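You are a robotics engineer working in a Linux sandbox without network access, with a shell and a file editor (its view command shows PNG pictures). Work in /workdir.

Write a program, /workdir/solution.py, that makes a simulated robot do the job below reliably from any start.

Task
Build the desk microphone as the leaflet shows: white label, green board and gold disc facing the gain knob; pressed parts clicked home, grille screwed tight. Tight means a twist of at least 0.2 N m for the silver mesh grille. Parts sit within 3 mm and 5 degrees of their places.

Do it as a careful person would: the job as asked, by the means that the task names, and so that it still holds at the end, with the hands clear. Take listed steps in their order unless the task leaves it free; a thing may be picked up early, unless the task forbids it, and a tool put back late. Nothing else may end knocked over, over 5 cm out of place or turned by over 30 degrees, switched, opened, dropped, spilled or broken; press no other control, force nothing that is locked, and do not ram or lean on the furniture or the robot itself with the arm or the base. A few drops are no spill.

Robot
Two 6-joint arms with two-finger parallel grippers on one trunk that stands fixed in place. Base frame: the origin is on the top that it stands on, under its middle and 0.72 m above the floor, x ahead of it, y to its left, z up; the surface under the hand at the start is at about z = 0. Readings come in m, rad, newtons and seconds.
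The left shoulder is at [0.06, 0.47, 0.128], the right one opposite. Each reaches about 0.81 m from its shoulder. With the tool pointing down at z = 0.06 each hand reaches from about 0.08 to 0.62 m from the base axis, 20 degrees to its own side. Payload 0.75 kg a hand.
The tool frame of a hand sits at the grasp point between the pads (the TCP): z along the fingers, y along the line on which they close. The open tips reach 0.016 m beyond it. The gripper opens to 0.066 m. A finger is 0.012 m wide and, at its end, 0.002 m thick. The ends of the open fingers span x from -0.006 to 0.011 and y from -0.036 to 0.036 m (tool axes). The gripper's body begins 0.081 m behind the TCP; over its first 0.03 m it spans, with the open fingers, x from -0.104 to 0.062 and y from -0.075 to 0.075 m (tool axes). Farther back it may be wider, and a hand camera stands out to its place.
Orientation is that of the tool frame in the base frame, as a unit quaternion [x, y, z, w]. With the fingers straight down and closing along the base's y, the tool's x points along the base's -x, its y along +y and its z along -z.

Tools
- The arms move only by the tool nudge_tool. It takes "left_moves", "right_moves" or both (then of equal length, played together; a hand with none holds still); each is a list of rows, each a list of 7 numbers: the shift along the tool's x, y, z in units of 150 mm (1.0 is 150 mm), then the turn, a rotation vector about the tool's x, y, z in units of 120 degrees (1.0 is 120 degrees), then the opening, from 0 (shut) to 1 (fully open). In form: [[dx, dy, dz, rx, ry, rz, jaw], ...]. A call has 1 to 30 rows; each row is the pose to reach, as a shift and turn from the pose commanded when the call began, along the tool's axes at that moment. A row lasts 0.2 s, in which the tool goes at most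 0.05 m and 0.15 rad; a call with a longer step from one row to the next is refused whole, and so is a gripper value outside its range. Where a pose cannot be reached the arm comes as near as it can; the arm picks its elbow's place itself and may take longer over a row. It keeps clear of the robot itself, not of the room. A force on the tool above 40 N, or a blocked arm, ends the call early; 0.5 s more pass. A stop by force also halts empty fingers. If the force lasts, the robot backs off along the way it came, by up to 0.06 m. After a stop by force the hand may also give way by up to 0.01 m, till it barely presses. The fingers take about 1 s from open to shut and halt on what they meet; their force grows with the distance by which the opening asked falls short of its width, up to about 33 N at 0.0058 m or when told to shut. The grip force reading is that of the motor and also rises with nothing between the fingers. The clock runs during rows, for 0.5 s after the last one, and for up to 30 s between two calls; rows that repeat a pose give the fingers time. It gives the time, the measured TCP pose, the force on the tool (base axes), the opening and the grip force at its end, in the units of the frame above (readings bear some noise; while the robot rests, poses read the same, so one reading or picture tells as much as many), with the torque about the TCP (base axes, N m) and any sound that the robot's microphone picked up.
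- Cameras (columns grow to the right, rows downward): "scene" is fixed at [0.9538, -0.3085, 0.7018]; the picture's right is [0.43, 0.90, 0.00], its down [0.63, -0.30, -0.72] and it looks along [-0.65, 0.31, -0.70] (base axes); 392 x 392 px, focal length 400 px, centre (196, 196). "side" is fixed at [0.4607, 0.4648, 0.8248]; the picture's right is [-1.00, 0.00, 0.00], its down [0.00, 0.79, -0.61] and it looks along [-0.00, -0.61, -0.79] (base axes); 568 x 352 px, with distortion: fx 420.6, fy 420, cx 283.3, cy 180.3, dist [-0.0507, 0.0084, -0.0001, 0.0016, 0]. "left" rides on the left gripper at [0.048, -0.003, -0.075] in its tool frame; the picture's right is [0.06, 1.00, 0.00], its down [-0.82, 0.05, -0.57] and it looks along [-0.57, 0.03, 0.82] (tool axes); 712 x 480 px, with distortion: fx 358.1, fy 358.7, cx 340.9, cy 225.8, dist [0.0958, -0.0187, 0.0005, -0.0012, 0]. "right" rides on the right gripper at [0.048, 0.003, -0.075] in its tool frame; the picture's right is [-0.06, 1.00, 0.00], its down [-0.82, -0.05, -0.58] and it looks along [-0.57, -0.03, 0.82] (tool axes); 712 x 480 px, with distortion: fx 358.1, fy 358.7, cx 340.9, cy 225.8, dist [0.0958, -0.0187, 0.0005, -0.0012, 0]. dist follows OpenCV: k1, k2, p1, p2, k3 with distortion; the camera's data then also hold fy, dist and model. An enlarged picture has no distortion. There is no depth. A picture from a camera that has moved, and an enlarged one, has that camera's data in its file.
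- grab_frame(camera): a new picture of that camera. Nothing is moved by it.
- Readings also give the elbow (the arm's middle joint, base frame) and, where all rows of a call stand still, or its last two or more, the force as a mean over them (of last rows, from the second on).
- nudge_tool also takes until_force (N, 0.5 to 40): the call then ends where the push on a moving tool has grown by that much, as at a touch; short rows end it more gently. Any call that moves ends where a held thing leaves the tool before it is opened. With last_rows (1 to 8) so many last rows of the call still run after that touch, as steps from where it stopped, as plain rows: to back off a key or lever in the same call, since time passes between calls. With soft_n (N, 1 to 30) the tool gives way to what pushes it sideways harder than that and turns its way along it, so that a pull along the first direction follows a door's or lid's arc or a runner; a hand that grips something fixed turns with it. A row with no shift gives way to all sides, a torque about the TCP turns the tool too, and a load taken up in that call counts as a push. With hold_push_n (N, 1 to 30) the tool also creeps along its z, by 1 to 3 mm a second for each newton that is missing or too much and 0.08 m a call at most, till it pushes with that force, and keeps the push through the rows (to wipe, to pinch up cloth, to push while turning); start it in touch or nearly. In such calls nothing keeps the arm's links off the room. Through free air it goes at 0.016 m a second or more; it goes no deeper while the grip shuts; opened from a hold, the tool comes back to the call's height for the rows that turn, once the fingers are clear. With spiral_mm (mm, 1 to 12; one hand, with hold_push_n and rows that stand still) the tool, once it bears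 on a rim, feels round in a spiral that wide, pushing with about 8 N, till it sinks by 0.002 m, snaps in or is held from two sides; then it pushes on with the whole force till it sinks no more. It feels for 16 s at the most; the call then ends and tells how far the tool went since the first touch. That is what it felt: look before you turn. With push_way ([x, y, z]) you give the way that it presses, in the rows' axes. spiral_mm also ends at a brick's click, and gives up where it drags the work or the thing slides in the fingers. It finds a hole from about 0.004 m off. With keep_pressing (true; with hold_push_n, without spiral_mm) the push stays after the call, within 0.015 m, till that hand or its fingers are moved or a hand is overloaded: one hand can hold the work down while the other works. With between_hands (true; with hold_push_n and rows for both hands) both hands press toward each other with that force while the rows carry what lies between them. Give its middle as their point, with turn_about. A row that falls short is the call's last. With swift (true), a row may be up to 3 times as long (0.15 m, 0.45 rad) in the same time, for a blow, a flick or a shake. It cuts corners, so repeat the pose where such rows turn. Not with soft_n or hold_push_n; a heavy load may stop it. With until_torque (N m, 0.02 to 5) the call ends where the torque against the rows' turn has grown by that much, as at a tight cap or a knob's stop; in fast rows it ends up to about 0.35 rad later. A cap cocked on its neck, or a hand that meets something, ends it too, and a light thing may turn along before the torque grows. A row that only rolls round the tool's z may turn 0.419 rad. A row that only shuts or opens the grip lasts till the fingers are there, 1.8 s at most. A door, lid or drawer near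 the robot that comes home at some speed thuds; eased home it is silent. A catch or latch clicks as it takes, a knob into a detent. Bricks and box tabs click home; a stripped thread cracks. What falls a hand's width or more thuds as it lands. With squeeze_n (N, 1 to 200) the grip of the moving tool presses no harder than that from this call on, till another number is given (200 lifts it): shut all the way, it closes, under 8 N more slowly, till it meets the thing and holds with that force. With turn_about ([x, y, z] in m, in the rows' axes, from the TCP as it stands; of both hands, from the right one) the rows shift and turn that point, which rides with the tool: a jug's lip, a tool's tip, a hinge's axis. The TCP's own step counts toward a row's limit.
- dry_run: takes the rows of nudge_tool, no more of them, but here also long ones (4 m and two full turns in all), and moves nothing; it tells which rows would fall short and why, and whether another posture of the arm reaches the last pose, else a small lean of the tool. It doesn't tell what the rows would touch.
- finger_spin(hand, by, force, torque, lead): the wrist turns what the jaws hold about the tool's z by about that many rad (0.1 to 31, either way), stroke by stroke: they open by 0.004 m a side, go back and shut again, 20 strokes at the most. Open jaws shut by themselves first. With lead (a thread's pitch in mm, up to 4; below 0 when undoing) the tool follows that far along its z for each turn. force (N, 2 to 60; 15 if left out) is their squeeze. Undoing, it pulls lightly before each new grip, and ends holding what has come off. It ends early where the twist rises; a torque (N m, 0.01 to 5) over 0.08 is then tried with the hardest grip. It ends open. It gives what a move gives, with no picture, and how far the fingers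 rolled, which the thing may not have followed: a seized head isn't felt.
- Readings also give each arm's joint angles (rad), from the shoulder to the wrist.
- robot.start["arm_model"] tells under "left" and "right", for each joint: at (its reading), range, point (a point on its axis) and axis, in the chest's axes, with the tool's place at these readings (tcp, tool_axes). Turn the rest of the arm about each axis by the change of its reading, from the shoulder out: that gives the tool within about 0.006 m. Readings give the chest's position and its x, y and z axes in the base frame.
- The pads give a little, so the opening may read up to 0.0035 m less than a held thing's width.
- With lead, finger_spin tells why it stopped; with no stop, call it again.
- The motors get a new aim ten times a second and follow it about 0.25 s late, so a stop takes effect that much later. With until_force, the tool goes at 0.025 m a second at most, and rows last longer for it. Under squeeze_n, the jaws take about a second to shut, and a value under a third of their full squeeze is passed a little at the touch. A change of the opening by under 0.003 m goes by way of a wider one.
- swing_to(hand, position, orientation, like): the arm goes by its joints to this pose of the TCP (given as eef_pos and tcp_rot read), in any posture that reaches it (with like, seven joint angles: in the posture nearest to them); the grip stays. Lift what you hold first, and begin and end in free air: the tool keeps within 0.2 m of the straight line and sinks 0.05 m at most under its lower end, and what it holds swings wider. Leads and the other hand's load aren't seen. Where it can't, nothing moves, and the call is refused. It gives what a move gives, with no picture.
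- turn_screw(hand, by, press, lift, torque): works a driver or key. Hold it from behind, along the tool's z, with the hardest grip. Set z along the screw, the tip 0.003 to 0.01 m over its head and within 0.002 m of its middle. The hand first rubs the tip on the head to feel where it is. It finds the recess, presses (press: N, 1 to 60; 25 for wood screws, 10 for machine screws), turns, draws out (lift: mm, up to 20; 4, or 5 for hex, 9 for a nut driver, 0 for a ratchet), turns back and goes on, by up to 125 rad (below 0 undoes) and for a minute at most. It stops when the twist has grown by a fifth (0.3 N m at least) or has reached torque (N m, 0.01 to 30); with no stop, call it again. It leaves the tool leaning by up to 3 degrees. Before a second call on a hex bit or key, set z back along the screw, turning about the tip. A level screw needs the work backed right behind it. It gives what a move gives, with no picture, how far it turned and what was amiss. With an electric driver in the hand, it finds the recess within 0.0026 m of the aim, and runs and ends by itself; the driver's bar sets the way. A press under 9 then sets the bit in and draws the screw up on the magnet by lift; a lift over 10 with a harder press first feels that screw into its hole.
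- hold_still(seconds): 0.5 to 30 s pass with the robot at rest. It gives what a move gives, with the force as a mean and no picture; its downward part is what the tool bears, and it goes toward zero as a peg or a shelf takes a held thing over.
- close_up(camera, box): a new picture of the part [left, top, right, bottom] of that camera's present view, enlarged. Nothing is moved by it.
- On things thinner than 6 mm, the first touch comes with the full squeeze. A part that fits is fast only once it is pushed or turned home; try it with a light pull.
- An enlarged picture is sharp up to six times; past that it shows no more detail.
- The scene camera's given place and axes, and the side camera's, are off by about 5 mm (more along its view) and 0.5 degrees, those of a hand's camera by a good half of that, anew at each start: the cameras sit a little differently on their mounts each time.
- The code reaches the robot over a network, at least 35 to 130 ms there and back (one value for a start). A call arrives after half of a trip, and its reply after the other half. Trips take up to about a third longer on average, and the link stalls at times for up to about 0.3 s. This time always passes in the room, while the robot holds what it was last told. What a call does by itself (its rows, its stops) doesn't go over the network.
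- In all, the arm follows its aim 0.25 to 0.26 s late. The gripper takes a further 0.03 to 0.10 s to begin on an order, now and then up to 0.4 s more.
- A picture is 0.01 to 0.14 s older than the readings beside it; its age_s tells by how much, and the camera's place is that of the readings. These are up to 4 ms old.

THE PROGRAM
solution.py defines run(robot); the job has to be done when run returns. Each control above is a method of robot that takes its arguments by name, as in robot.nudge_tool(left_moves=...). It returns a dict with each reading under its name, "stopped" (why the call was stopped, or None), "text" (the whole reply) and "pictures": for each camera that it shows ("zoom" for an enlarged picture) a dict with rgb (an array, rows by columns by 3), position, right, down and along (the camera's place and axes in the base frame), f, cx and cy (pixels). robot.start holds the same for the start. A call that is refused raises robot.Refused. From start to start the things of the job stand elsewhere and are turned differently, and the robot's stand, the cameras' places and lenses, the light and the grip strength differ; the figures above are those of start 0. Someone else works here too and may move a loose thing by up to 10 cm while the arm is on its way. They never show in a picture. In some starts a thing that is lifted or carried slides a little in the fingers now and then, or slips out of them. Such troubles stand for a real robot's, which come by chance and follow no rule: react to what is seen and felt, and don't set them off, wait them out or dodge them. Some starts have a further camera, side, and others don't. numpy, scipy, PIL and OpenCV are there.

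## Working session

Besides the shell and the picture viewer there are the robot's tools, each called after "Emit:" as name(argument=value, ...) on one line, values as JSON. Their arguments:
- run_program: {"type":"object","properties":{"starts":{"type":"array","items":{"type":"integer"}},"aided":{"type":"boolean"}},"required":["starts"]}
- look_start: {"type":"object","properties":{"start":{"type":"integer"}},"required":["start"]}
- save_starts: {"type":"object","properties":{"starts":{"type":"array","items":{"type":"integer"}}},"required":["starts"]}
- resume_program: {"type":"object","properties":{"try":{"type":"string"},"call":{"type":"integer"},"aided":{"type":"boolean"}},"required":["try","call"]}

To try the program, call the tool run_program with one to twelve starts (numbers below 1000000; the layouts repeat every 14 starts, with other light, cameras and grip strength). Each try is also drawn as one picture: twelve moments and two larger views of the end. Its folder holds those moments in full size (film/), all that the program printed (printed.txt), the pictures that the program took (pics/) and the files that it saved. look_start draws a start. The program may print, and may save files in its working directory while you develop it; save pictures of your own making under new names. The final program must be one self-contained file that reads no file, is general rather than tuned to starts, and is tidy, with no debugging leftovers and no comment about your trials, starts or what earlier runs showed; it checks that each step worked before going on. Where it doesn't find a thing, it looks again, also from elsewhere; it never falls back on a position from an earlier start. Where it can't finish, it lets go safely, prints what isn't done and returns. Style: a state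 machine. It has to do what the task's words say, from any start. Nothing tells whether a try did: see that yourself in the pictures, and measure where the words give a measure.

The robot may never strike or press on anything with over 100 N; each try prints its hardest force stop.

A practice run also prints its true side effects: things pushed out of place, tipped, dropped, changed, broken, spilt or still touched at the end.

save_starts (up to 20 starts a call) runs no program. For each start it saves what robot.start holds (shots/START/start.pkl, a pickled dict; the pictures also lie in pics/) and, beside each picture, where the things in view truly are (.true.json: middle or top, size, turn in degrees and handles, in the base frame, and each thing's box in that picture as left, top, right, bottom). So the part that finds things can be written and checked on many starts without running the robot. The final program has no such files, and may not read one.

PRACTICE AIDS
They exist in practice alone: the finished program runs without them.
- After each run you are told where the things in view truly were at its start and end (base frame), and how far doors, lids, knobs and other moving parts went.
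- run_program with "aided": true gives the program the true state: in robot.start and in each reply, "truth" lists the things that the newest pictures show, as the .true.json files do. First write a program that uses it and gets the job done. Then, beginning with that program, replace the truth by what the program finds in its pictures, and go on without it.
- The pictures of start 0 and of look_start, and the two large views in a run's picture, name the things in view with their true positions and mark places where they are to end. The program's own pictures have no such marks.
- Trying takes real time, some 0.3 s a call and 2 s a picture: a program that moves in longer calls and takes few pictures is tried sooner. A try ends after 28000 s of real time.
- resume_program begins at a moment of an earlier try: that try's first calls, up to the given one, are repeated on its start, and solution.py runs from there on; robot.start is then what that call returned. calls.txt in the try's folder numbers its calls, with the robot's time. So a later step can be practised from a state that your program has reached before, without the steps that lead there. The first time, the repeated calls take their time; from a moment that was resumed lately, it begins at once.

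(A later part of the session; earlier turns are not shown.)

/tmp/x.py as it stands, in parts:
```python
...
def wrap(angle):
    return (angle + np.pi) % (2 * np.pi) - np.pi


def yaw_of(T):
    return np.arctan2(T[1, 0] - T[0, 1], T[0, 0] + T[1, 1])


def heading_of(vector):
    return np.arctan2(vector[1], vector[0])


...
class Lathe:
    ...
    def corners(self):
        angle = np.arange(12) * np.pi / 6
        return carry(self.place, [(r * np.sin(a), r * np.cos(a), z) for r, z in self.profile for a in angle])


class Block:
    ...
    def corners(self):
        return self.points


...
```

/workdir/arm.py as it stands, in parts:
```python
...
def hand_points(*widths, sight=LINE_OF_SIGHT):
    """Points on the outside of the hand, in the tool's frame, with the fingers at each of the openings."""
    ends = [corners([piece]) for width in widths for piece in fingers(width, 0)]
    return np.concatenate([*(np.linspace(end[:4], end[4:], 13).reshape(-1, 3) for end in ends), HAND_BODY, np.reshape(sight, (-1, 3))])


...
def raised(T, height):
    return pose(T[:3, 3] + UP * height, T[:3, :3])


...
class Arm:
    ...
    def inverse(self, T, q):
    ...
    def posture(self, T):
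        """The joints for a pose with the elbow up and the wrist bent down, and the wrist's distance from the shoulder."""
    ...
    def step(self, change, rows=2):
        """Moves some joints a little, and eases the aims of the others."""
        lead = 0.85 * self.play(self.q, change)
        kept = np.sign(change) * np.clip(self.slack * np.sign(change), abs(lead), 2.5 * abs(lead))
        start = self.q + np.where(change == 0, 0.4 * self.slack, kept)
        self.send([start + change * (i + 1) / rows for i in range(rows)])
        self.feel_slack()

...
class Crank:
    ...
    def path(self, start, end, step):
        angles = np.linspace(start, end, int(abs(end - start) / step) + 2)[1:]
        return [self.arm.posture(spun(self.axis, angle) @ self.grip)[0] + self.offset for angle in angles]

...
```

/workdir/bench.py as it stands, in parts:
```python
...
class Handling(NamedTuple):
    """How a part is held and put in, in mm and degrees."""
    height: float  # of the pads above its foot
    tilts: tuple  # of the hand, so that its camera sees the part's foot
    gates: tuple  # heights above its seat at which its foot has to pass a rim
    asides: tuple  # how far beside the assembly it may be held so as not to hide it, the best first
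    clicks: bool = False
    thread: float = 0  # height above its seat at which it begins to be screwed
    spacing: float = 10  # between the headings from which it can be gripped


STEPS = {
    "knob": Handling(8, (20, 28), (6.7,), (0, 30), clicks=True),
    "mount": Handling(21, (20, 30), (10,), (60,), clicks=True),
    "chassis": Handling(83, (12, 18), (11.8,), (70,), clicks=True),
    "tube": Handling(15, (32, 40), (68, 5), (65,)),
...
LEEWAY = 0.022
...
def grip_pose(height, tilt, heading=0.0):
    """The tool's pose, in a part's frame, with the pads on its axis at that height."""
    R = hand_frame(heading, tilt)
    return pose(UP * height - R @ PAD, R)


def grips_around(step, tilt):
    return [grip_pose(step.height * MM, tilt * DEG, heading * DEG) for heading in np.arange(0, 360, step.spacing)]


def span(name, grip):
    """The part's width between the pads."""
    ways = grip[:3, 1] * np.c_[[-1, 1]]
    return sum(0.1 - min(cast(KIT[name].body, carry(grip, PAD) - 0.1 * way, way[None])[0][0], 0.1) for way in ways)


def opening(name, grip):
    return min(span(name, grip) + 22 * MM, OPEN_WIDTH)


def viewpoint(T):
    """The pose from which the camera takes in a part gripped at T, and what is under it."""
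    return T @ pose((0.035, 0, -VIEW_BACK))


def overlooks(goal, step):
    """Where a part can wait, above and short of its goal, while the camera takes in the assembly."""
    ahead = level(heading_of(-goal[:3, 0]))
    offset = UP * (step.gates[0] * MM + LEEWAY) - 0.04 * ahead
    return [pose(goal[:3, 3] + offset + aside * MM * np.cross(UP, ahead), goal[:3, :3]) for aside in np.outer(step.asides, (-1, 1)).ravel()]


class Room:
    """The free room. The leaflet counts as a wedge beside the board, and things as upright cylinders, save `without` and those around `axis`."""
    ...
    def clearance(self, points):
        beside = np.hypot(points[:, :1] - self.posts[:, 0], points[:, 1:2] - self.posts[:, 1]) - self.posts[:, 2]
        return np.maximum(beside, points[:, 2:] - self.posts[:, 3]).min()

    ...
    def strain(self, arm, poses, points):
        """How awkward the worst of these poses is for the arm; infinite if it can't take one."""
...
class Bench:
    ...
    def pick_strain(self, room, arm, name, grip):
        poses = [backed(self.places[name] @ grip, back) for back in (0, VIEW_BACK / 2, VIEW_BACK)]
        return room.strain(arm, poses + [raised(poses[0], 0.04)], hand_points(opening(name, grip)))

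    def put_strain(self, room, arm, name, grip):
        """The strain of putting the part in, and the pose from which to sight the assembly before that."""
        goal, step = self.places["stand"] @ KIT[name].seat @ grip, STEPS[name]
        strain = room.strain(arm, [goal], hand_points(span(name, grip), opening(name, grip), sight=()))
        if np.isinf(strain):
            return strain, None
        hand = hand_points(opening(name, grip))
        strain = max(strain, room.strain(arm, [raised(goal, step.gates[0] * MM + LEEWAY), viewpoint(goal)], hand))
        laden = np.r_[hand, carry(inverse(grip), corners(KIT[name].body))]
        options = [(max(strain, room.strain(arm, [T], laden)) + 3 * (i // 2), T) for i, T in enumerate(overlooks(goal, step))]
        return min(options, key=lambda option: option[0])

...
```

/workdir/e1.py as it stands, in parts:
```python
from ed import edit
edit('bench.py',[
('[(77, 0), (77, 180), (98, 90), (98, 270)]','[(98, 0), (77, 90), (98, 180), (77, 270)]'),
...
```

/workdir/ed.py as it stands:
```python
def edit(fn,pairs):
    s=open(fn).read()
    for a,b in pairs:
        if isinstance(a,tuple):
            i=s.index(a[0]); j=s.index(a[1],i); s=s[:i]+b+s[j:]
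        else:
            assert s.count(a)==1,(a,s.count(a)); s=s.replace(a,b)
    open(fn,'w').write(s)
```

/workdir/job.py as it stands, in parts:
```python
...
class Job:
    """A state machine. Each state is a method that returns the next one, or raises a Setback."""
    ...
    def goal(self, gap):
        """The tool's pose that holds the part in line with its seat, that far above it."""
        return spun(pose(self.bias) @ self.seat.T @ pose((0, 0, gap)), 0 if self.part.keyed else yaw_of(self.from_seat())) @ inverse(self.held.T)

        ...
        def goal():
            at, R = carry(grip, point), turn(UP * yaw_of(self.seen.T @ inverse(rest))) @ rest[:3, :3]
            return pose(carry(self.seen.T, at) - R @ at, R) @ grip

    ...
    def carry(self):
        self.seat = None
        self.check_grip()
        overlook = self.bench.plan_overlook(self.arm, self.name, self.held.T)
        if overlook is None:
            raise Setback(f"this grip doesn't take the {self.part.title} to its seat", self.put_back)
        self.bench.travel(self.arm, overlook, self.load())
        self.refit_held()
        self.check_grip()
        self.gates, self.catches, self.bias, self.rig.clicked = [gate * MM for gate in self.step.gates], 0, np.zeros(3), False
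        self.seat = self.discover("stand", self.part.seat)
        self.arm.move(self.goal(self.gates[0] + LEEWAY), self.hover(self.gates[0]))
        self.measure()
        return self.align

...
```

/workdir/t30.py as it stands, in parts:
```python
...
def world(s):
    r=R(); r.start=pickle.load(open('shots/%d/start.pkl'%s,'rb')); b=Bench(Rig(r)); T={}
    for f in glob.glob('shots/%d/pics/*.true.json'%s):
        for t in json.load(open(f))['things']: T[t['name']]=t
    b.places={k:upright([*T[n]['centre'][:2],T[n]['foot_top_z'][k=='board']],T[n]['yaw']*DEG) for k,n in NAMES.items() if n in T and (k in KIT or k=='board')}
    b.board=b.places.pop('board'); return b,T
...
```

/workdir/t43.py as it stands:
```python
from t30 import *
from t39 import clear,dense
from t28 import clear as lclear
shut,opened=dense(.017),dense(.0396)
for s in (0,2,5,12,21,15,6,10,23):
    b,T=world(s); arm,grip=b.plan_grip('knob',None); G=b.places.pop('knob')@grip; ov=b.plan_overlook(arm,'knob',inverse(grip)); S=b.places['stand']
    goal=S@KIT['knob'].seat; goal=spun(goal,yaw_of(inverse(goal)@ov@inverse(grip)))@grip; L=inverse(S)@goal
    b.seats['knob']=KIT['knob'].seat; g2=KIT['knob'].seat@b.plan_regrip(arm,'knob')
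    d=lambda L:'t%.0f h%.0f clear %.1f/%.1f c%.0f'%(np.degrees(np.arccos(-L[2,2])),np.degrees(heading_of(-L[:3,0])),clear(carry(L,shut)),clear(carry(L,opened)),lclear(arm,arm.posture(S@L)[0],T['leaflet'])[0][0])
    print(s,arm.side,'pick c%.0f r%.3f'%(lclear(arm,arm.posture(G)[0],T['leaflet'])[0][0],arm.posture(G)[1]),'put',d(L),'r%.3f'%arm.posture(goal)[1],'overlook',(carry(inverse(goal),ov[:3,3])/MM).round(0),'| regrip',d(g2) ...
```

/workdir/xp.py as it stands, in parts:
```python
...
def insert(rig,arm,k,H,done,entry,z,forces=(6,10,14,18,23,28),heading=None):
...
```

```bash
cd /workdir && cat > t44.py <<'E'
from t30 import *
for s in (0,12):
    b,T=world(s); name='knob'; step=STEPS[name]; seat=b.places['stand']@KIT[name].seat
    here,there=Room(b,b.places[name][:3,3]),Room(b,seat[:3,3]); arm=b.rig.arms['right']
    print(s,'posts',(there.posts/MM).round(1)[2:7].tolist())
    for tilt in (20,24,28):
        grips=grips_around(step,tilt)
        picks=np.array([b.pick_strain(here,arm,name,g) for g in grips]); print(' tilt',tilt,'pick min %.1f'%picks.min())
        for h in (260,270,280,290):
            g=grip_pose(.008,tilt*DEG,h*DEG); goal=seat@g; hand=hand_points(opening(name,g))
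            laden=np.r_[hand,carry(inverse(g),corners(KIT[name].body))]
            hp=hand_points(span(name,g),opening(name,g),sight=())
            print('   h',h-360,'goal %.1f (room %.1f)'%(there.strain(arm,[goal],hp),there.clearance(carry(goal,hp))/MM),'raised %.1f'%there.strain(arm,[raised(goal,step.gates[0]*MM+LEEWAY)],hand),'view %.1f'%there.strain(arm,[viewpoint(goal)],hand),'over',[round(there.strain(arm,[X],laden),1) for X in overlooks(goal,step)],'put %.1f'%b.put_strain(there,arm,name,g)[0])
E
python3 t44.py; cat t39.py; cat t28.py | head -30
```

```text
0 posts [[360.0, -74.0, 7.0, 67.0], [584.0, -180.0, 23.1, 57.0], [315.0, 81.0, 24.0, 17.0], [247.0, 148.0, 29.0, 64.0], [509.0, -107.0, 8.8, 20.7]]
 tilt 20 pick min 12.2
   h -100 goal 6.0 (room 5.2) raised 0.3 view 0.0 over [inf, inf, inf, np.float64(5.4)] put 9.0
   h -90 goal 3.5 (room 9.1) raised 0.0 view 0.0 over [inf, inf, inf, inf] put inf
   h -80 goal 5.9 (room 5.2) raised 0.3 view 0.0 over [inf, inf, np.float64(5.4), inf] put 8.9
   h -70 goal 7.2 (room 3.6) raised 0.8 view 0.0 over [inf, inf, np.float64(2.2), inf] put 10.2
 tilt 24 pick min 7.9
   h -100 goal 7.3 (room 3.1) raised 0.5 view 0.0 over [inf, inf, inf, np.float64(5.5)] put 10.3
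   h -90 goal 4.0 (room 8.0) raised 0.1 view 0.0 over [inf, inf, inf, inf] put inf
   h -80 goal 7.3 (room 3.1) raised 0.5 view 0.0 over [inf, inf, np.float64(5.4), inf] put 10.3
   h -70 goal inf (room 1.5) raised 1.1 view 0.0 over [inf, inf, np.float64(2.1), inf] put inf
 tilt 28 pick min 6.5
   h -100 goal inf (room 1.5) raised 0.7 view 0.1 over [inf, inf, inf, np.float64(5.5)] put inf
   h -90 goal 5.1 (room 7.2) raised 0.5 view 0.1 over [inf, inf, inf, inf] put inf
   h -80 goal inf (room 1.5) raised 0.8 view 0.2 over [inf, inf, np.float64(5.9), inf] put inf
   h -70 goal inf (room -0.8) raised 1.6 view 0.1 over [inf, inf, np.float64(2.2), inf] put inf
12 posts [[369.0, -64.0, 7.0, 67.0], [590.0, -177.0, 23.1, 57.0], [329.0, 93.0, 24.0, 17.0], [263.0, 161.0, 29.0, 64.0], [517.0, -101.0, 8.8, 20.7]]
 tilt 20 pick min 11.8
   h -100 goal 5.9 (room 5.2) raised 0.3 view 0.0 over [inf, inf, inf, np.float64(5.4)] put 8.9
   h -90 goal 3.4 (room 9.1) raised 0.0 view 0.0 over [inf, inf, inf, inf] put inf
   h -80 goal 5.8 (room 5.2) raised 0.3 view 0.0 over [inf, inf, np.float64(5.4), inf] put 8.8
   h -70 goal 6.9 (room 3.6) raised 0.8 view 0.0 over [inf, inf, np.float64(2.1), inf] put 9.9
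 tilt 24 pick min 6.3
   h -100 goal 7.3 (room 3.1) raised 0.5 view 0.0 over [inf, inf, inf, np.float64(5.5)] put 10.3
   h -90 goal 4.0 (room 8.0) raised 0.1 view 0.0 over [inf, inf, inf, inf] put inf
   h -80 goal 7.3 (room 3.1) raised 0.5 view 0.0 over [inf, inf, np.float64(5.4), inf] put 10.3
   h -70 goal inf (room 1.5) raised 1.1 view 0.0 over [inf, inf, np.float64(2.1), inf] put inf
 tilt 28 pick min 4.7
   h -100 goal inf (room 1.5) raised 0.7 view 0.1 over [inf, inf, inf, np.float64(5.5)] put inf
   h -90 goal 4.8 (room 7.2) raised 0.4 view 0.1 over [inf, inf, inf, inf] put inf
   h -80 goal inf (room 1.5) raised 0.7 view 0.1 over [inf, inf, np.float64(5.8), inf] put inf
   h -70 goal inf (room -0.8) raised 1.6 view 0.0 over [inf, inf, np.float64(2.1), inf] put inf
import pickle,glob,sys
from job import *
import devrun
def dense(width):
    ends=[corners([p]) for p in fingers(width,0)]; out=[]
    for e in ends:
        for s in np.linspace(0,1,38):
            c=e[:4]+s*(e[4:]-e[:4])
            for a,b in((0,1),(1,3),(3,2),(2,0)): out+=list(np.linspace(c[a],c[b],14))
    return np.array(out)
def clear(P):  # stand frame
    post=np.maximum(np.hypot(P[:,0],P[:,1])-.009,P[:,2]-.050); peg=np.max([abs(P[:,0])-.005,abs(P[:,1])-.005,P[:,2]-.060],axis=0)
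    return min(post.min(),peg.min())/MM
if __name__=='__main__':
  shut,opened=dense(.017),dense(.0396)
  for s in (100,102,105,106,109,104,107):
    for f in sorted(glob.glob('runs/045_start%d/st/*.pkl'%s)):
        j,st,g=pickle.load(open(f,'rb'))
        if j.name!='knob': break
        if st=='press':
            S=j.seat.T@inverse(j.part.seat); T=inverse(S)@raised(j.arm.tool,-j.gap()); print(s,f[-8:],'shut %.1f open %.1f'%(clear(carry(T,shut)),clear(carry(T,opened))))
  print('head  '+' '.join('%11d'%t for t in (0,6,12,20,28,36)))
  for h in range(-90,91,10):
    print('%4d  '%h+' '.join('%5.1f/%5.1f'%tuple(clear(carry(KIT['knob'].seat@grip_pose(7.5*MM,t*DEG,h*DEG),P)) for P in(shut,opened)) for t in (0,6,12,20,28,36)))
import sys,glob,pickle,devrun
from job import *
def clear(arm,q,lf):
    L=upright([*lf['centre'][:2],0],lf['yaw']*DEG); sk=carry(inverse(L),arm.skeleton(q)); out=[]
    for a,b in zip(sk[:2],sk[1:3]):
        P=np.linspace(a,b,80); E=np.c_[np.clip(P[:,0],-.21,.21),np.full(80,.045),np.full(80,.265)]
        d=np.linalg.norm(P-E,axis=1); k=d.argmin(); out.append((d.min()*1e3*np.sign(P[k,2]-.265),float(k/79)))
    return out
if __name__=='__main__':
  for run in sys.argv[1:]:
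    rows=[]
    for f in sorted(glob.glob('runs/%s/st/*.pkl'%run)):
        j,s,g=pickle.load(open(f,'rb'))
        if j.arm and int(f[-8:-4])<420 and j.todo and clear(j.arm,j.arm.q,g["truth"]["leaflet"])[0][0]>-60:
            c=clear(j.arm,j.arm.q,g['truth']['leaflet']); rows.append((round(c[0][0]),round(c[0][1],2),round(c[1][0]),j.todo[0],s,j.arm.side[0],f[-8:-4],round(np.degrees(j.arm.q[1]))))
    print(run,sorted(rows)[:4], 'fore',min(r[2] for r in rows))
```

```bash
cd /workdir && python3 t39.py | tail -20; cat > t45.py <<'E'
from t30 import *
from t28 import clear as lclear
for s in (0,5,12,21):
    b,T=world(s); name='knob'; step=STEPS[name]; seat=b.places['stand']@KIT[name].seat
    there=Room(b,seat[:3,3]); 
    for side in ('right','left'):
      arm=b.rig.arms[side]
      print(s,side,'natural heading %.0f'%np.degrees(wrap(heading_of(seat[:3,3]-arm.shoulder)-yaw_of(seat))))
      if side=='left': continue
      for tilt in (28,):
        for h in (-150,-140,-130,-120,-90,-60,-50,-40,-30):
            g=grip_pose(.008,tilt*DEG,h*DEG); goal=seat@g; hp=hand_points(span(name,g),opening(name,g),sight=()); q,r=arm.posture(goal)
            print('   h',h,'goal %.1f (room %.1f)'%(there.strain(arm,[goal],hp),there.clearance(carry(goal,hp))/MM),'reach %.3f twist %.0f bend %.0f'%(r,q[TWIST]/DEG,q[BEND]/DEG),'leaf %.0f'%lclear(arm,q,T['leaflet'])[0][0],'put %.1f'%b.put_strain(there,arm,name,g)[0])
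E
python3 t45.py
```

```text
head            0           6          12          20          28          36
 -90   19.1/ 19.9  14.4/ 18.7  10.2/ 18.0   8.0/ 17.4   6.2/ 16.2   4.4/ 15.6
 -80   15.7/ 16.6  11.8/ 15.3   8.4/ 14.6   3.7/ 11.9   2.1/  9.4  -0.5/  8.6
 -70   13.0/ 13.1   9.7/ 11.5   6.3/  9.9   2.2/  6.9  -1.3/  4.0  -4.6/  1.7
 -60   10.3/ 10.2   7.2/  7.1   4.3/  4.8   0.6/  1.9  -2.7/ -0.8  -4.5/ -3.2
 -50    7.2/  7.4   4.5/  4.3   1.8/  1.8  -1.6/ -1.6  -4.8/ -4.7  -5.7/ -5.7
 -40    4.3/  4.3   1.9/  1.6  -0.1/ -0.6  -3.3/ -3.8  -3.5/ -5.0  -4.0/ -8.4
 -30    3.5/  0.6   1.9/ -1.8  -0.1/ -3.8   0.3/ -5.6   0.6/ -8.2   1.1/ -7.5
 -20    3.5/ -3.4   1.9/ -3.7   2.5/ -4.4   3.3/ -4.2   3.8/ -3.8   4.7/ -3.5
 -10    4.1/ -2.2   4.6/ -1.8   5.2/ -1.8   5.6/ -1.2   6.9/ -0.7   7.6/  0.1
   0    5.9/ -0.5   6.7/ -0.5   7.0/  0.1   7.8/  1.0   9.3/  1.8  10.8/  2.8
  10    7.8/  0.1   8.7/  0.6   9.1/  1.2  10.6/  2.2  11.8/  3.5  13.6/  5.2
  20    7.7/ -0.2   8.8/  0.7   9.9/  1.6  11.5/  3.2  13.6/  5.8  16.6/  8.1
  30    6.3/ -0.5   8.2/  1.0   9.6/  2.7  12.0/  5.3  15.6/  8.9  18.6/ 10.1
  40    5.5/  0.1   7.8/  2.6  10.3/  5.1  13.9/  9.0  18.3/ 12.0  19.3/ 12.5
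  50    5.5/  3.0   8.8/  5.4  11.6/  8.5  16.3/ 12.5  20.0/ 15.3  19.9/ 15.6
  60    6.4/  5.5   9.5/  8.2  13.2/ 11.4  18.6/ 16.0  21.1/ 18.9  21.0/ 18.8
  70    7.5/ 10.3  11.5/ 11.9  15.3/ 14.4  21.3/ 19.7  22.5/ 21.8  22.4/ 21.7
  80    9.7/ 14.7  13.7/ 15.6  17.9/ 17.6  24.4/ 23.8  24.1/ 25.1  24.0/ 25.0
  90   11.9/ 18.0  16.3/ 18.9  21.4/ 21.4  25.9/ 28.9  25.7/ 28.7  25.6/ 28.6
0 right natural heading -84
   h -150 goal inf (room -6.3) reach 0.515 twist -30 bend 65 leaf 29 put inf
   h -140 goal inf (room -3.4) reach 0.499 twist -30 bend 58 leaf 40 put inf
   h -130 goal inf (room -5.2) reach 0.485 twist -30 bend 51 leaf 49 put inf
   h -120 goal inf (room -1.1) reach 0.473 twist -27 bend 45 leaf 57 put inf
   h -90 goal 5.1 (room 7.2) reach 0.452 twist -7 bend 32 leaf 67 put inf
   h -60 goal inf (room -1.1) reach 0.461 twist 21 bend 38 leaf 59 put inf
   h -50 goal inf (room -5.2) reach 0.470 twist 26 bend 43 leaf 52 put inf
   h -40 goal inf (room -3.4) reach 0.482 twist 29 bend 49 leaf 44 put inf
   h -30 goal inf (room -6.3) reach 0.495 twist 30 bend 56 leaf 34 put inf
0 left natural heading 166
5 right natural heading -80
   h -150 goal inf (room -6.3) reach 0.531 twist -30 bend 69 leaf -4 put inf
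   h -140 goal inf (room -3.4) reach 0.515 twist -30 bend 61 leaf 9 put inf
   h -130 goal inf (room -5.2) reach 0.500 twist -29 bend 55 leaf 19 put inf
   h -120 goal inf (room -1.1) reach 0.487 twist -28 bend 48 leaf 28 put inf
   h -90 goal 4.8 (room 7.2) reach 0.464 twist -10 bend 34 leaf 43 put inf
   h -60 goal inf (room -1.1) reach 0.468 twist 18 bend 37 leaf 40 put inf
   h -50 goal inf (room -5.2) reach 0.477 twist 24 bend 42 leaf 36 put inf
   h -40 goal inf (room -3.4) reach 0.487 twist 28 bend 48 leaf 29 put inf
   h -30 goal inf (room -6.3) reach 0.500 twist 29 bend 54 leaf 21 put inf
5 left natural heading 169
12 right natural heading -82
   h -150 goal inf (room -6.3) reach 0.531 twist -30 bend 68 leaf 2 put inf
   h -140 goal inf (room -3.4) reach 0.515 twist -30 bend 60 leaf 14 put inf
   h -130 goal inf (room -5.2) reach 0.501 twist -29 bend 54 leaf 24 put inf
   h -120 goal inf (room -1.1) reach 0.488 twist -27 bend 47 leaf 32 put inf
   h -90 goal 4.8 (room 7.2) reach 0.466 twist -8 bend 34 leaf 45 put inf
   h -60 goal inf (room -1.1) reach 0.473 twist 19 bend 39 leaf 40 put inf
   h -50 goal inf (room -5.2) reach 0.481 twist 25 bend 44 leaf 34 put inf
   h -40 goal inf (room -3.4) reach 0.493 twist 28 bend 50 leaf 27 put inf
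   h -30 goal inf (room -6.3) reach 0.506 twist 29 bend 56 leaf 18 put inf
12 left natural heading 170
21 right natural heading -83
   h -150 goal inf (room -6.3) reach 0.529 twist -30 bend 67 leaf 18 put inf
   h -140 goal inf (room -3.4) reach 0.514 twist -30 bend 60 leaf 31 put inf
   h -130 goal inf (room -5.2) reach 0.500 twist -29 bend 53 leaf 41 put inf
   h -120 goal inf (room -1.1) reach 0.487 twist -27 bend 47 leaf 50 put inf
   h -90 goal 4.8 (room 7.2) reach 0.466 twist -8 bend 34 leaf 64 put inf
   h -60 goal inf (room -1.1) reach 0.473 twist 20 bend 39 leaf 58 put inf
   h -50 goal inf (room -5.2) reach 0.482 twist 25 bend 44 leaf 52 put inf
   h -40 goal inf (room -3.4) reach 0.493 twist 28 bend 50 leaf 44 put inf
   h -30 goal inf (room -6.3) reach 0.507 twist 30 bend 57 leaf 34 put inf
21 left natural heading 170
```

```bash
cd /workdir && cat > e2.py <<'E'
from ed import edit
edit('bench.py',[
('''    spacing: float = 10  # between the headings from which it can be gripped
''','''    spacing: float = 10  # between the headings from which it can be gripped
    headroom: float = 22  # above the first rim, while it is brought over its seat

    @property
    def way_in(self):
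        return (self.gates[0] + self.headroom) * MM
'''),
('Handling(8, (20, 28), (6.7,), (0, 30), clicks=True)','Handling(8.5, (20, 28), (6.7,), (40, 0), clicks=True, headroom=47)'),
('offset = UP * (step.gates[0] * MM + LEEWAY) - 0.04 * ahead','offset = UP * step.way_in - 0.04 * ahead'),
('raised(goal, step.gates[0] * MM + LEEWAY)','raised(goal, step.way_in)'),
])
edit('job.py',[('self.goal(self.gates[0] + LEEWAY)','self.goal(self.step.way_in)')])
E
python3 e2.py; python3 t43.py; python3 t30.py > o3.txt; diff o1.txt o3.txt | cut -c1-220
```

```text
0 right pick c31 r0.489 put t28 h-90 clear 6.8/16.2 c67 r0.452 overlook [ 10. -40. -66.] | regrip t20 h-90 clear 8.0/17.4 c53
2 right pick c37 r0.488 put t28 h-90 clear 6.8/16.2 c68 r0.454 overlook [ 10. -40. -66.] | regrip t20 h-90 clear 8.0/17.4 c54
5 right pick c20 r0.492 put t28 h-90 clear 6.8/16.2 c43 r0.464 overlook [ 10. -40. -66.] | regrip t20 h-90 clear 8.0/17.4 c29
12 right pick c15 r0.499 put t28 h-90 clear 6.8/16.2 c45 r0.466 overlook [ 10. -40. -66.] | regrip t20 h-90 clear 8.0/17.4 c31
21 right pick c32 r0.500 put t28 h-90 clear 6.8/16.2 c64 r0.466 overlook [ 10. -40. -66.] | regrip t20 h-90 clear 8.0/17.4 c49
15 right pick c551 r0.490 put t28 h50 clear 20.0/15.3 c510 r0.545 overlook [ 10.  40. -66.] | regrip t28 h50 clear 20.0/15.3 c510
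6 right pick c540 r0.452 put t20 h70 clear 21.5/19.7 c539 r0.489 overlook [ 19. -40. -64.] | regrip t20 h70 clear 21.5/19.7 c539
10 right pick c531 r0.459 put t20 h70 clear 21.5/19.7 c530 r0.496 overlook [ 19. -40. -64.] | regrip t20 h70 clear 21.5/19.7 c530
23 right pick c549 r0.461 put t20 h70 clear 21.5/19.7 c542 r0.501 overlook [ 19.  40. -64.] | regrip t20 h70 clear 21.5/19.7 c542
1,2c1,2
<  0 kn r28 c30 | mo r20 c83 | ch r18 c86 | tu r32 c26 | ri l30 c99 | ca r15 c68 | gr r32 c60 | SCREW r0 r0.562 c52 | fo l40 c99
<  2 kn r28 c36 | mo r20 c89 | ch r18 c97 | tu r32 c35 | ri l30 c99 | ca r15 c63 | gr r32 c55 | SCREW r0 r0.563 c53 | fo l40 c99
---
>  0 kn r28 c31 | mo r20 c83 | ch r18 c86 | tu r32 c26 | ri l30 c99 | ca r15 c68 | gr r32 c60 | SCREW r0 r0.562 c52 | fo l40 c99
>  2 kn r28 c37 | mo r20 c89 | ch r18 c97 | tu r32 c35 | ri l30 c99 | ca r15 c63 | gr r32 c55 | SCREW r0 r0.563 c53 | fo l40 c99
10c10
< 15 kn r36 c99 | mo l20 c47 | ch l18 c33 | tu r40 c99 | ri l26 c 7 | ca l15 c54 | gr l32 c26 | SCREW l0 r0.573 c22 | fo l40 c14
---
> 15 kn r28 c99 | mo l20 c47 | ch l18 c33 | tu r40 c99 | ri l26 c 7 | ca l15 c54 | gr l32 c26 | SCREW l0 r0.573 c22 | fo l40 c14
```

```bash
cd /workdir && cat devrun.py; cat solution.py
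```

```text
"""dev wrapper: logs states, fits and truth; pickles the job at each state for resuming"""
import job as J, bench as B, arm as A, pickle, sys, time, traceback, os, re
from job import *
from dev import NAMES, truthd
from shapes_dev import draw
np.set_printoptions(linewidth=200,suppress=True,precision=3)
U=np.array([MM,MM,MM,DEG,DEG,DEG])
def fmt(s): return ' '.join('%.1f'%v for v in s/U)
G=dict(n=0,truth={},k=0,t=0,job=None)
LOG=None
def log(*a): print(*a,file=LOG,flush=True)
class Spy:
    def __init__(s,robot): s.robot=robot; s.start=robot.start; s.Refused=robot.Refused; s.note(robot.start)
    def note(s,r):
        for n,t in truthd(r.get('truth') or []).items():
            o=G['truth'].get(n); G['truth'][n]=t
            if o and 'tilt' in t and 'shirt' not in n and not G.get('trace') and (np.linalg.norm(np.subtract(o['centre'],t['centre']))>.004 or abs(o['tilt']-t['tilt'])>3):
                j=G['job']
                if not(j and j.held and j.todo and NAMES[j.name]==n): log('      TRUTH',G['n'],n,o['centre'],'->',t['centre'],'yaw',o['yaw'],t['yaw'],'tilt',t['tilt'])
    def __getattr__(s,name):
        def f(**k):
            j=G['job']; key=j and j.arm and j.arm.side+'_moves'
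            if name=='nudge_tool' and G.get('state')=='carry' and j.name in G.get('drop',()) and key in k and len(k[key])>=7 and j.held:
                G['drop']=[n for n in G['drop'] if n!=j.name]; rows=k[key]; i=int(np.random.default_rng(G['n']).integers(1,len(rows)-4)); w=min((j.arm.width+.012)/.066,1)
                rows=rows[:i]+[r[:6]+[w] for r in rows[i:i+3]]; r=s.robot.nudge_tool(**{key:rows}); log('      DROP',j.name,'row',i,'of',len(k[key]),np.round(r[j.arm.side+'_eef_pos'],3)); G['n']+=1
                r=dict(s.robot.nudge_tool(**{key:[[0]*7]*5})); r['stopped']='the held thing left the tool'
            else: r=getattr(s.robot,name)(**k)
            G['n']+=1; s.note(r); G['t']=r.get('time_s',G['t'])
            if 'left_eef_pos' in r:
                w=' | '.join(l for l in r['text'].split('\n') if 'out of reach' in l or not re.match(r'(left|right|chest|time)[_ ]',l))
                if w.strip() or r['stopped']: log('      SAID',G['n'],w[:300])
            if G.get('verbose') and 'left_eef_pos' in r: log(G['n'],[len(v) for v in k.values() if isinstance(v,list)],r['stopped'],r['text'])
            if G.get('trace') and 'left_eef_pos' in r and G['job'].arm:
                a=G['job'].arm; sd=a.side; t=G['truth']; g=t.get(NAMES['grille'],{}); st=t.get(NAMES['stand'],{})
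                log('   #%d rows %d'%(G['n'],len(k.get(sd+'_moves',()))),(np.array(r[sd+'_eef_pos'])*1e3).round(1),'q',np.degrees(np.array(r[sd+'_joint angles'])[a.used]).round(1),'F',r[sd+'_ft_force'],'M',r[sd+'_moment'],'w%.1f'%(r[sd+'_grip_width']*1e3),'g',g.get('centre'),g.get('yaw'),g.get('tilt'),'s',st.get('yaw'),st.get('tilt'))
            if G['n']>=G.get('until',1e9): raise KeyError('enough')
            return r
        return f
real_locate=J.locate
def spy_locate(pic,body,T,cov,*a):
    f=real_locate(pic,body,T,cov,*a); who=sys._getframe(1).f_code.co_name; G['k']+=1
    log('    %d %s s%.2f n%d d %s'%(G['n'],who,f.support,f.count,fmt(step_between(T,f.T))))
    if G.get('dump',1):
        cv2.imwrite('o/%04d_%d_%s.jpg'%(G['n'],G['k'],who),draw(pic,[(body,f.T,(0,255,0))])[::-1,::-1,::-1],[1,88])
        pickle.dump(dict(png=cv2.imencode('.jpg',pic.rgb,[1,97])[1],camera=pic.camera,f=pic.f,centre=pic.centre,screen=pic.screen,body=body,T=T,cov=cov,fit=f.T),open('o/%04d_%d_%s.pkl'%(G['n'],G['k'],who),'wb'))
    return f
J.locate=B.locate=A.locate=spy_locate
real_measure=Job.measure
def measure(s):
    g=real_measure(s); M=inverse(s.seat.T)@s.arm.tool@s.held.T; rel=step_between(np.eye(4),M)
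    if not s.part.keyed: rel[3:]=np.cross(UP,M[:3,2])
    t=G['truth'].get(NAMES[s.name]); st=G['truth'].get(NAMES['stand']); tr=''
    if t and st: tr='true z %.0f xy %s tilt %s'%((t['foot_top_z'][0]-.007-s.part.seat[2,3])/MM,(carry(inverse(upright(st['centre'],st['yaw']*DEG)),t['centre'])-s.part.seat[:3,3])[:2].__truediv__(MM).round(0),t['tilt'])
    log('  REL',fmt(rel),'c%d'%s.catches,'F',s.arm.force.round(0),'w',s.arm.width,tr); return g
Job.measure=measure
real_refit=Job.refit_held
def refit(s,*a):
    b=s.slid(); p=real_refit(s,*a)
    if abs(s.slid()-b)>2*MM: log('  SLID %s %.1f -> %.1f lean %.1f'%(s.name,b/MM,s.slid()/MM,lean_of(s.grip@s.held.T)/DEG))
    return p
Job.refit_held=refit
def wrap_state(name):
    f=getattr(Job,name)
    def g(s):
        if sys._getframe(1).f_code.co_name=='run':
            st=G['truth'].get(NAMES['stand'],{}); log('%d t%.0f STATE %s %s %s'%(G['n'],G['t'],name,s.todo[:1],s.arm and s.arm.side),*([st.get('centre'),st.get('yaw')] if name=='choose' else [])); r=s.rig.robot; s.rig.robot=None
            if name in('examine','rearrange','choose','carry','align','screw','grasp','recover','inspect','press'): pickle.dump((s,name,{k:v for k,v in G.items() if k!='job'}),open('st/%04d.pkl'%G['n'],'wb'))
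            s.rig.robot=r
        G['state']=name; G['trace']=name in('regrasp','stroke','tighten')
        try: return f(s)
        except Exception as e: log('  SETBACK',e); raise
    g.__name__=name; setattr(Job,name,g)
for n in 'search choose approach grasp carry align enter press release inspect regrip screw regrasp stroke tighten advance examine rearrange set_right put_back recover give_up finish'.split(): wrap_state(n)
def run(robot,resume=None,**opt):
    global LOG
    LOG=open('log.txt','w'); os.makedirs('o',exist_ok=True); os.makedirs('st',exist_ok=True); t0=time.time()
    if resume:
        job,state,g=pickle.load(open('/workdir/runs/'+resume,'rb')); G.update(g); job.rig.robot=Spy(robot); job.__dict__.setdefault('vain_searches',0)
    else:
        job,state=Job(Spy(robot)),'search'
        job.rig.lenses={c:dict(p,rgb=np.zeros(p['rgb'].shape[:2],np.bool_)) for c,p in job.rig.lenses.items()}
    G['job']=job; G.update(opt)
    try: job.run(getattr(job,state))
    except Exception: log(traceback.format_exc()); print(traceback.format_exc()[-600:])
    print('calls',G['n'],'sim %.0f real %.0f'%(G['t'],time.time()-t0))
import sys; sys.path.insert(0,'/workdir')
import devrun
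def run(robot): devrun.run(robot)
```

```bash
cd /workdir && cat > solution.py <<'E'
import sys; sys.path.insert(0,'/workdir')
import devrun
def run(robot):
    devrun.Job.advance=lambda s: None
    devrun.run(robot)
E
cp solution.py stub_knob.py
```

```text
(no output)
```

Emit:
run_program(starts=[100,106,102,105,109,104,12,15], aided=true)

```text
start 100: the program ran to its end; ended at 70 s after 62 calls; force stops 0; side effects: none; picture: runs/046_start100/film.png
truly, at the start (base frame, m): microphone desk stand middle [0.361, -0.073, 0.037], turned 135.0 degrees; blue body tube middle [0.584, -0.182, 0.032], turned 135.0 degrees; gold trim ring middle [0.318, 0.082, 0.012], turned 135.0 degrees; red foam windscreen middle [0.25, 0.149, 0.036], turned 135.0 degrees; orange gain knob middle [0.509, -0.108, 0.014], turned 135.0 degrees; black shock mount middle [0.446, -0.186, 0.023], turned 135.0 degrees; microphone chassis middle [0.513, -0.253, 0.056], turned 135.0 degrees; gold microphone capsule middle [0.247, 0.011, 0.027], turned 135.0 degrees; silver mesh grille middle [0.18, 0.078, 0.036], turned 135.0 degrees; leaflet middle [0.218, -0.3, 0.133], turned 138.0 degrees; microphone kit board middle [0.389, -0.045, 0.004], turned 135.0 degrees; orange t-shirt middle [0.573, -0.514, 0.028], its own corners (two of the hem, then the upper outer ends) [[0.684, -0.469, 0.002], [0.53, -0.476, 0.001], [0.558, -0.475, 0.017], [0.657, -0.544, 0.001]], the middle of its top edge [0.509, -0.546, 0.006], 21% lying open
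truly, at the end (base frame, m): microphone desk stand middle [0.361, -0.073, 0.037], turned 135.0 degrees; blue body tube middle [0.584, -0.182, 0.032], turned 135.0 degrees; gold trim ring middle [0.318, 0.082, 0.012], turned 135.0 degrees; red foam windscreen middle [0.25, 0.149, 0.036], turned 135.0 degrees; orange gain knob middle [0.389, -0.045, 0.032], turned 146.0 degrees; black shock mount middle [0.446, -0.186, 0.023], turned 135.0 degrees; microphone chassis middle [0.513, -0.253, 0.056], turned 135.0 degrees; gold microphone capsule middle [0.247, 0.011, 0.027], turned 135.0 degrees; silver mesh grille middle [0.18, 0.078, 0.036], turned 135.0 degrees; microphone kit board middle [0.389, -0.045, 0.004], turned 135.0 degrees; leaflet middle [0.218, -0.3, 0.133], turned 138.0 degrees
The gain knob is 0.5 mm beside and 0.2 mm above its place, and leans 1.3 degrees.
calls 62 sim 69 real 138

start 106: the program ran to its end; ended at 65 s after 65 calls; force stops 0; side effects: none; picture: runs/046_start106/film.png
truly, at the start (base frame, m): microphone desk stand middle [0.364, -0.072, 0.037], turned 134.0 degrees; blue body tube middle [0.586, -0.185, 0.032], turned 134.0 degrees; gold trim ring middle [0.324, 0.084, 0.012], turned 134.0 degrees; red foam windscreen middle [0.257, 0.152, 0.036], turned 134.0 degrees; orange gain knob middle [0.512, -0.109, 0.014], turned 134.0 degrees; black shock mount middle [0.448, -0.186, 0.023], turned 134.0 degrees; microphone chassis middle [0.514, -0.254, 0.056], turned 134.0 degrees; gold microphone capsule middle [0.252, 0.014, 0.027], turned 134.0 degrees; silver mesh grille middle [0.186, 0.082, 0.036], turned 134.0 degrees; leaflet middle [0.166, -0.277, 0.133], turned 149.0 degrees; microphone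 kit board middle [0.393, -0.044, 0.004], turned 134.0 degrees
truly, at the end (base frame, m): microphone desk stand middle [0.364, -0.072, 0.037], turned 134.0 degrees; blue body tube middle [0.586, -0.185, 0.032], turned 134.0 degrees; gold trim ring middle [0.324, 0.084, 0.012], turned 134.0 degrees; red foam windscreen middle [0.257, 0.152, 0.036], turned 134.0 degrees; orange gain knob middle [0.393, -0.044, 0.032], turned 147.0 degrees; black shock mount middle [0.448, -0.186, 0.023], turned 134.0 degrees; microphone chassis middle [0.514, -0.254, 0.056], turned 134.0 degrees; gold microphone capsule middle [0.252, 0.014, 0.027], turned 134.0 degrees; silver mesh grille middle [0.186, 0.082, 0.036], turned 134.0 degrees; microphone kit board middle [0.393, -0.044, 0.004], turned 134.0 degrees; leaflet middle [0.166, -0.277, 0.133], turned 149.0 degrees
The gain knob is 0.5 mm beside and 0.3 mm above its place, and leans 1.2 degrees.
calls 65 sim 65 real 131

start 102: the program ran to its end; ended at 69 s after 69 calls; force stops 0; side effects: none; picture: runs/046_start102/film.png
truly, at the start (base frame, m): microphone desk stand middle [0.374, -0.082, 0.037], turned 137.0 degrees; blue body tube middle [0.601, -0.182, 0.032], turned 137.0 degrees; gold trim ring middle [0.325, 0.071, 0.012], turned 137.0 degrees; red foam windscreen middle [0.255, 0.136, 0.036], turned 137.0 degrees; orange gain knob middle [0.524, -0.111, 0.014], turned 137.0 degrees; black shock mount middle [0.463, -0.192, 0.023], turned 137.0 degrees; microphone chassis middle [0.533, -0.256, 0.056], turned 137.0 degrees; gold microphone capsule middle [0.257, -0.002, 0.027], turned 137.0 degrees; silver mesh grille middle [0.187, 0.062, 0.036], turned 137.0 degrees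; leaflet middle [0.247, -0.323, 0.133], turned 138.0 degrees; orange t-shirt middle [0.573, -0.514, 0.028], its own corners (two of the hem, then the upper outer ends) [[0.684, -0.469, 0.002], [0.53, -0.476, 0.001], [0.558, -0.475, 0.017], [0.657, -0.544, 0.001]], the middle of its top edge [0.509, -0.546, 0.006], 21% lying open; microphone kit board middle [0.401, -0.053, 0.004], turned 137.0 degrees
truly, at the end (base frame, m): microphone desk stand middle [0.374, -0.082, 0.037], turned 137.0 degrees; blue body tube middle [0.601, -0.182, 0.032], turned 137.0 degrees; gold trim ring middle [0.325, 0.071, 0.012], turned 137.0 degrees; red foam windscreen middle [0.255, 0.136, 0.036], turned 137.0 degrees; orange gain knob middle [0.401, -0.053, 0.032], turned 149.0 degrees; black shock mount middle [0.463, -0.192, 0.023], turned 137.0 degrees; microphone chassis middle [0.533, -0.256, 0.056], turned 137.0 degrees; gold microphone capsule middle [0.257, -0.002, 0.027], turned 137.0 degrees; silver mesh grille middle [0.187, 0.062, 0.036], turned 137.0 degrees; microphone kit board middle [0.401, -0.053, 0.004], turned 137.0 degrees; leaflet middle [0.247, -0.323, 0.133], turned 138.0 degrees
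The gain knob is 0.8 mm beside and 0.5 mm above its place, and leans 1.5 degrees.
calls 69 sim 69 real 130

start 105: the program ran to its end; ended at 64 s after 61 calls; force stops 0; side effects: none; picture: runs/046_start105/film.png
truly, at the start (base frame, m): microphone desk stand middle [0.374, -0.068, 0.037], turned 134.0 degrees; blue body tube middle [0.595, -0.181, 0.032], turned 134.0 degrees; gold trim ring middle [0.334, 0.088, 0.012], turned 134.0 degrees; red foam windscreen middle [0.268, 0.156, 0.036], turned 134.0 degrees; orange gain knob middle [0.522, -0.106, 0.014], turned 134.0 degrees; black shock mount middle [0.457, -0.183, 0.023], turned 134.0 degrees; microphone chassis middle [0.523, -0.251, 0.056], turned 134.0 degrees; gold microphone capsule middle [0.262, 0.018, 0.027], turned 134.0 degrees; silver mesh grille middle [0.196, 0.087, 0.036], turned 134.0 degrees; leaflet middle [0.181, -0.266, 0.133], turned 137.0 degrees; microphone kit board middle [0.402, -0.04, 0.004], turned 134.0 degrees
truly, at the end (base frame, m): microphone desk stand middle [0.374, -0.068, 0.037], turned 134.0 degrees; blue body tube middle [0.595, -0.181, 0.032], turned 134.0 degrees; gold trim ring middle [0.334, 0.088, 0.012], turned 134.0 degrees; red foam windscreen middle [0.268, 0.156, 0.036], turned 134.0 degrees; orange gain knob middle [0.402, -0.04, 0.032], turned 146.0 degrees; black shock mount middle [0.457, -0.183, 0.023], turned 134.0 degrees; microphone chassis middle [0.523, -0.251, 0.056], turned 134.0 degrees; gold microphone capsule middle [0.262, 0.018, 0.027], turned 134.0 degrees; silver mesh grille middle [0.196, 0.087, 0.036], turned 134.0 degrees; microphone kit board middle [0.402, -0.04, 0.004], turned 134.0 degrees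; leaflet middle [0.181, -0.266, 0.133], turned 137.0 degrees
The gain knob is 2.7 mm beside and 1.9 mm above its place, and leans 2.3 degrees.
calls 61 sim 63 real 120

start 109: the program ran to its end; ended at 69 s after 62 calls; force stops 0; side effects: none; picture: runs/046_start109/film.png
truly, at the start (base frame, m): microphone desk stand middle [0.351, -0.066, 0.037], turned 135.0 degrees; blue body tube middle [0.573, -0.178, 0.032], turned 135.0 degrees; gold trim ring middle [0.31, 0.089, 0.012], turned 135.0 degrees; red foam windscreen middle [0.243, 0.157, 0.036], turned 135.0 degrees; orange gain knob middle [0.499, -0.103, 0.014], turned 135.0 degrees; black shock mount middle [0.435, -0.18, 0.023], turned 135.0 degrees; microphone chassis middle [0.502, -0.248, 0.056], turned 135.0 degrees; gold microphone capsule middle [0.239, 0.019, 0.027], turned 135.0 degrees; silver mesh grille middle [0.172, 0.087, 0.036], turned 135.0 degrees; leaflet middle [0.23, -0.315, 0.133], turned 138.0 degrees; microphone kit board middle [0.38, -0.038, 0.004], turned 135.0 degrees
truly, at the end (base frame, m): microphone desk stand middle [0.351, -0.067, 0.037], turned 134.0 degrees; blue body tube middle [0.573, -0.178, 0.032], turned 135.0 degrees; gold trim ring middle [0.31, 0.089, 0.012], turned 135.0 degrees; red foam windscreen middle [0.243, 0.157, 0.036], turned 135.0 degrees; orange gain knob middle [0.379, -0.039, 0.032], turned 149.0 degrees; black shock mount middle [0.435, -0.18, 0.023], turned 135.0 degrees; microphone chassis middle [0.501, -0.248, 0.056], turned 135.0 degrees; gold microphone capsule middle [0.239, 0.019, 0.027], turned 135.0 degrees; silver mesh grille middle [0.172, 0.087, 0.036], turned 135.0 degrees; microphone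 kit board middle [0.379, -0.038, 0.004], turned 135.0 degrees; leaflet middle [0.23, -0.315, 0.133], turned 138.0 degrees
The gain knob is 3.2 mm beside and 2.2 mm above its place, and leans 2.3 degrees.
calls 62 sim 69 real 138

start 104: the program ran to its end; ended at 74 s after 63 calls; force stops 0; side effects: none; picture: runs/046_start104/film.png
truly, at the start (base frame, m): microphone desk stand middle [0.293, 0.001, 0.037], turned 44.0 degrees; blue body tube middle [0.18, -0.22, 0.032], turned 44.0 degrees; gold trim ring middle [0.449, 0.041, 0.012], turned 44.0 degrees; red foam windscreen middle [0.518, 0.107, 0.036], turned 44.0 degrees; orange gain knob middle [0.255, -0.147, 0.014], turned 44.0 degrees; black shock mount middle [0.179, -0.082, 0.023], turned 44.0 degrees; microphone chassis middle [0.11, -0.148, 0.056], turned 44.0 degrees; gold microphone capsule middle [0.38, 0.113, 0.027], turned 44.0 degrees; silver mesh grille middle [0.448, 0.179, 0.036], turned 44.0 degrees; leaflet middle [0.168, 0.271, 0.133], turned 38.0 degrees; microphone kit board middle [0.321, -0.028, 0.004], turned 44.0 degrees
truly, at the end (base frame, m): microphone desk stand middle [0.293, 0.001, 0.037], turned 44.0 degrees; blue body tube middle [0.18, -0.22, 0.032], turned 44.0 degrees; gold trim ring middle [0.449, 0.041, 0.012], turned 44.0 degrees; red foam windscreen middle [0.518, 0.107, 0.036], turned 44.0 degrees; orange gain knob middle [0.321, -0.028, 0.032], turned -58.0 degrees; black shock mount middle [0.179, -0.082, 0.023], turned 44.0 degrees; microphone chassis middle [0.11, -0.148, 0.056], turned 44.0 degrees; gold microphone capsule middle [0.38, 0.113, 0.027], turned 44.0 degrees; silver mesh grille middle [0.448, 0.179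, 0.036], turned 44.0 degrees; microphone kit board middle [0.321, -0.028, 0.004], turned 44.0 degrees; folded purple t-shirt middle [0.502, 0.461, 0.031], turned 46.0 degrees; teal t-shirt middle [0.341, 0.633, 0.028], its own corners (two of the hem, then the upper outer ends) [[0.296, 0.744, 0.002], [0.303, 0.589, 0.001], [0.302, 0.618, 0.017], [0.371, 0.717, 0.001]], the middle of its top edge [0.374, 0.568, 0.006], 21% lying open; folded purple t-shirt middle [0.503, 0.453, 0.01], turned 44.0 degrees; leaflet middle [0.168, 0.271, 0.133], turned 38.0 degrees
The gain knob is 1.7 mm beside and 1.5 mm above its place, and leans 1.6 degrees.
calls 63 sim 74 real 137

start 12: the program ran to its end; ended at 60 s after 58 calls; force stops 0; side effects: none; picture: runs/046_start12/film.png
truly, at the start (base frame, m): microphone desk stand middle [0.369, -0.064, 0.037], turned 134.0 degrees; blue body tube middle [0.59, -0.177, 0.032], turned 134.0 degrees; gold trim ring middle [0.329, 0.093, 0.012], turned 134.0 degrees; red foam windscreen middle [0.263, 0.161, 0.036], turned 134.0 degrees; orange gain knob middle [0.517, -0.101, 0.014], turned 134.0 degrees; black shock mount middle [0.452, -0.178, 0.023], turned 134.0 degrees; microphone chassis middle [0.519, -0.246, 0.056], turned 134.0 degrees; gold microphone capsule middle [0.258, 0.023, 0.027], turned 134.0 degrees; silver mesh grille middle [0.191, 0.091, 0.036], turned 134.0 degrees; leaflet middle [0.147, -0.26, 0.133], turned 137.0 degrees; microphone kit board middle [0.398, -0.036, 0.004], turned 134.0 degrees; orange t-shirt middle [0.573, -0.514, 0.028], its own corners (two of the hem, then the upper outer ends) [[0.684, -0.469, 0.002], [0.53, -0.476, 0.001], [0.558, -0.475, 0.017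], [0.657, -0.544, 0.001]], the middle of its top edge [0.509, -0.546, 0.006], 21% lying open
truly, at the end (base frame, m): microphone desk stand middle [0.369, -0.064, 0.037], turned 134.0 degrees; blue body tube middle [0.59, -0.177, 0.032], turned 134.0 degrees; gold trim ring middle [0.329, 0.093, 0.012], turned 134.0 degrees; red foam windscreen middle [0.263, 0.161, 0.036], turned 134.0 degrees; orange gain knob middle [0.398, -0.036, 0.032], turned 144.0 degrees; black shock mount middle [0.452, -0.178, 0.023], turned 134.0 degrees; microphone chassis middle [0.518, -0.246, 0.056], turned 134.0 degrees; gold microphone capsule middle [0.257, 0.023, 0.027], turned 134.0 degrees; silver mesh grille middle [0.191, 0.091, 0.036], turned 134.0 degrees; microphone kit board middle [0.398, -0.036, 0.004], turned 134.0 degrees; leaflet middle [0.147, -0.26, 0.133], turned 137.0 degrees
The gain knob is 0.7 mm beside and 0.5 mm above its place, and leans 1.2 degrees.
calls 58 sim 60 real 118

start 15: the program ran to its end; ended at 74 s after 66 calls; force stops 0; side effects: none; picture: runs/046_start15/film.png
truly, at the start (base frame, m): microphone desk stand middle [0.366, 0.064, 0.037], turned 46.0 degrees; blue body tube middle [0.26, -0.16, 0.032], turned 46.0 degrees; gold trim ring middle [0.521, 0.108, 0.012], turned 46.0 degrees; red foam windscreen middle [0.588, 0.176, 0.036], turned 46.0 degrees; orange gain knob middle [0.333, -0.085, 0.014], turned 46.0 degrees; black shock mount middle [0.254, -0.022, 0.023], turned 46.0 degrees; microphone chassis middle [0.188, -0.09, 0.056], turned 46.0 degrees; gold microphone capsule middle [0.45, 0.178, 0.027], turned 46.0 degrees; silver mesh grille middle [0.516, 0.246, 0.036], turned 46.0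 degrees; leaflet middle [0.181, 0.3, 0.133], turned 46.0 degrees; microphone kit board middle [0.395, 0.036, 0.004], turned 46.0 degrees
truly, at the end (base frame, m): microphone desk stand middle [0.366, 0.064, 0.037], turned 46.0 degrees; blue body tube middle [0.259, -0.16, 0.032], turned 46.0 degrees; gold trim ring middle [0.521, 0.108, 0.012], turned 46.0 degrees; red foam windscreen middle [0.588, 0.176, 0.036], turned 46.0 degrees; orange gain knob middle [0.395, 0.036, 0.032], turned -17.0 degrees; black shock mount middle [0.254, -0.022, 0.023], turned 46.0 degrees; microphone chassis middle [0.188, -0.091, 0.056], turned 46.0 degrees; gold microphone capsule middle [0.45, 0.178, 0.027], turned 46.0 degrees; silver mesh grille middle [0.516, 0.246, 0.036], turned 46.0 degrees; microphone kit board middle [0.395, 0.036, 0.004], turned 46.0 degrees; leaflet middle [0.181, 0.3, 0.133], turned 46.0 degrees; folded purple t-shirt middle [0.573, 0.532, 0.031], turned 46.0 degrees; teal t-shirt middle [0.412, 0.704, 0.028], its own corners (two of the hem, then the upper outer ends) [[0.367, 0.815, 0.002], [0.374, 0.66, 0.001], [0.373, 0.689, 0.017], [0.442, 0.787, 0.001]], the middle of its top edge [0.444, 0.639, 0.006], 21% lying open; folded purple t-shirt middle [0.574, 0.523, 0.01], turned 44.0 degrees
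The gain knob is 1.5 mm beside and 1.0 mm above its place, and leans 1.4 degrees.
calls 66 sim 73 real 135
```

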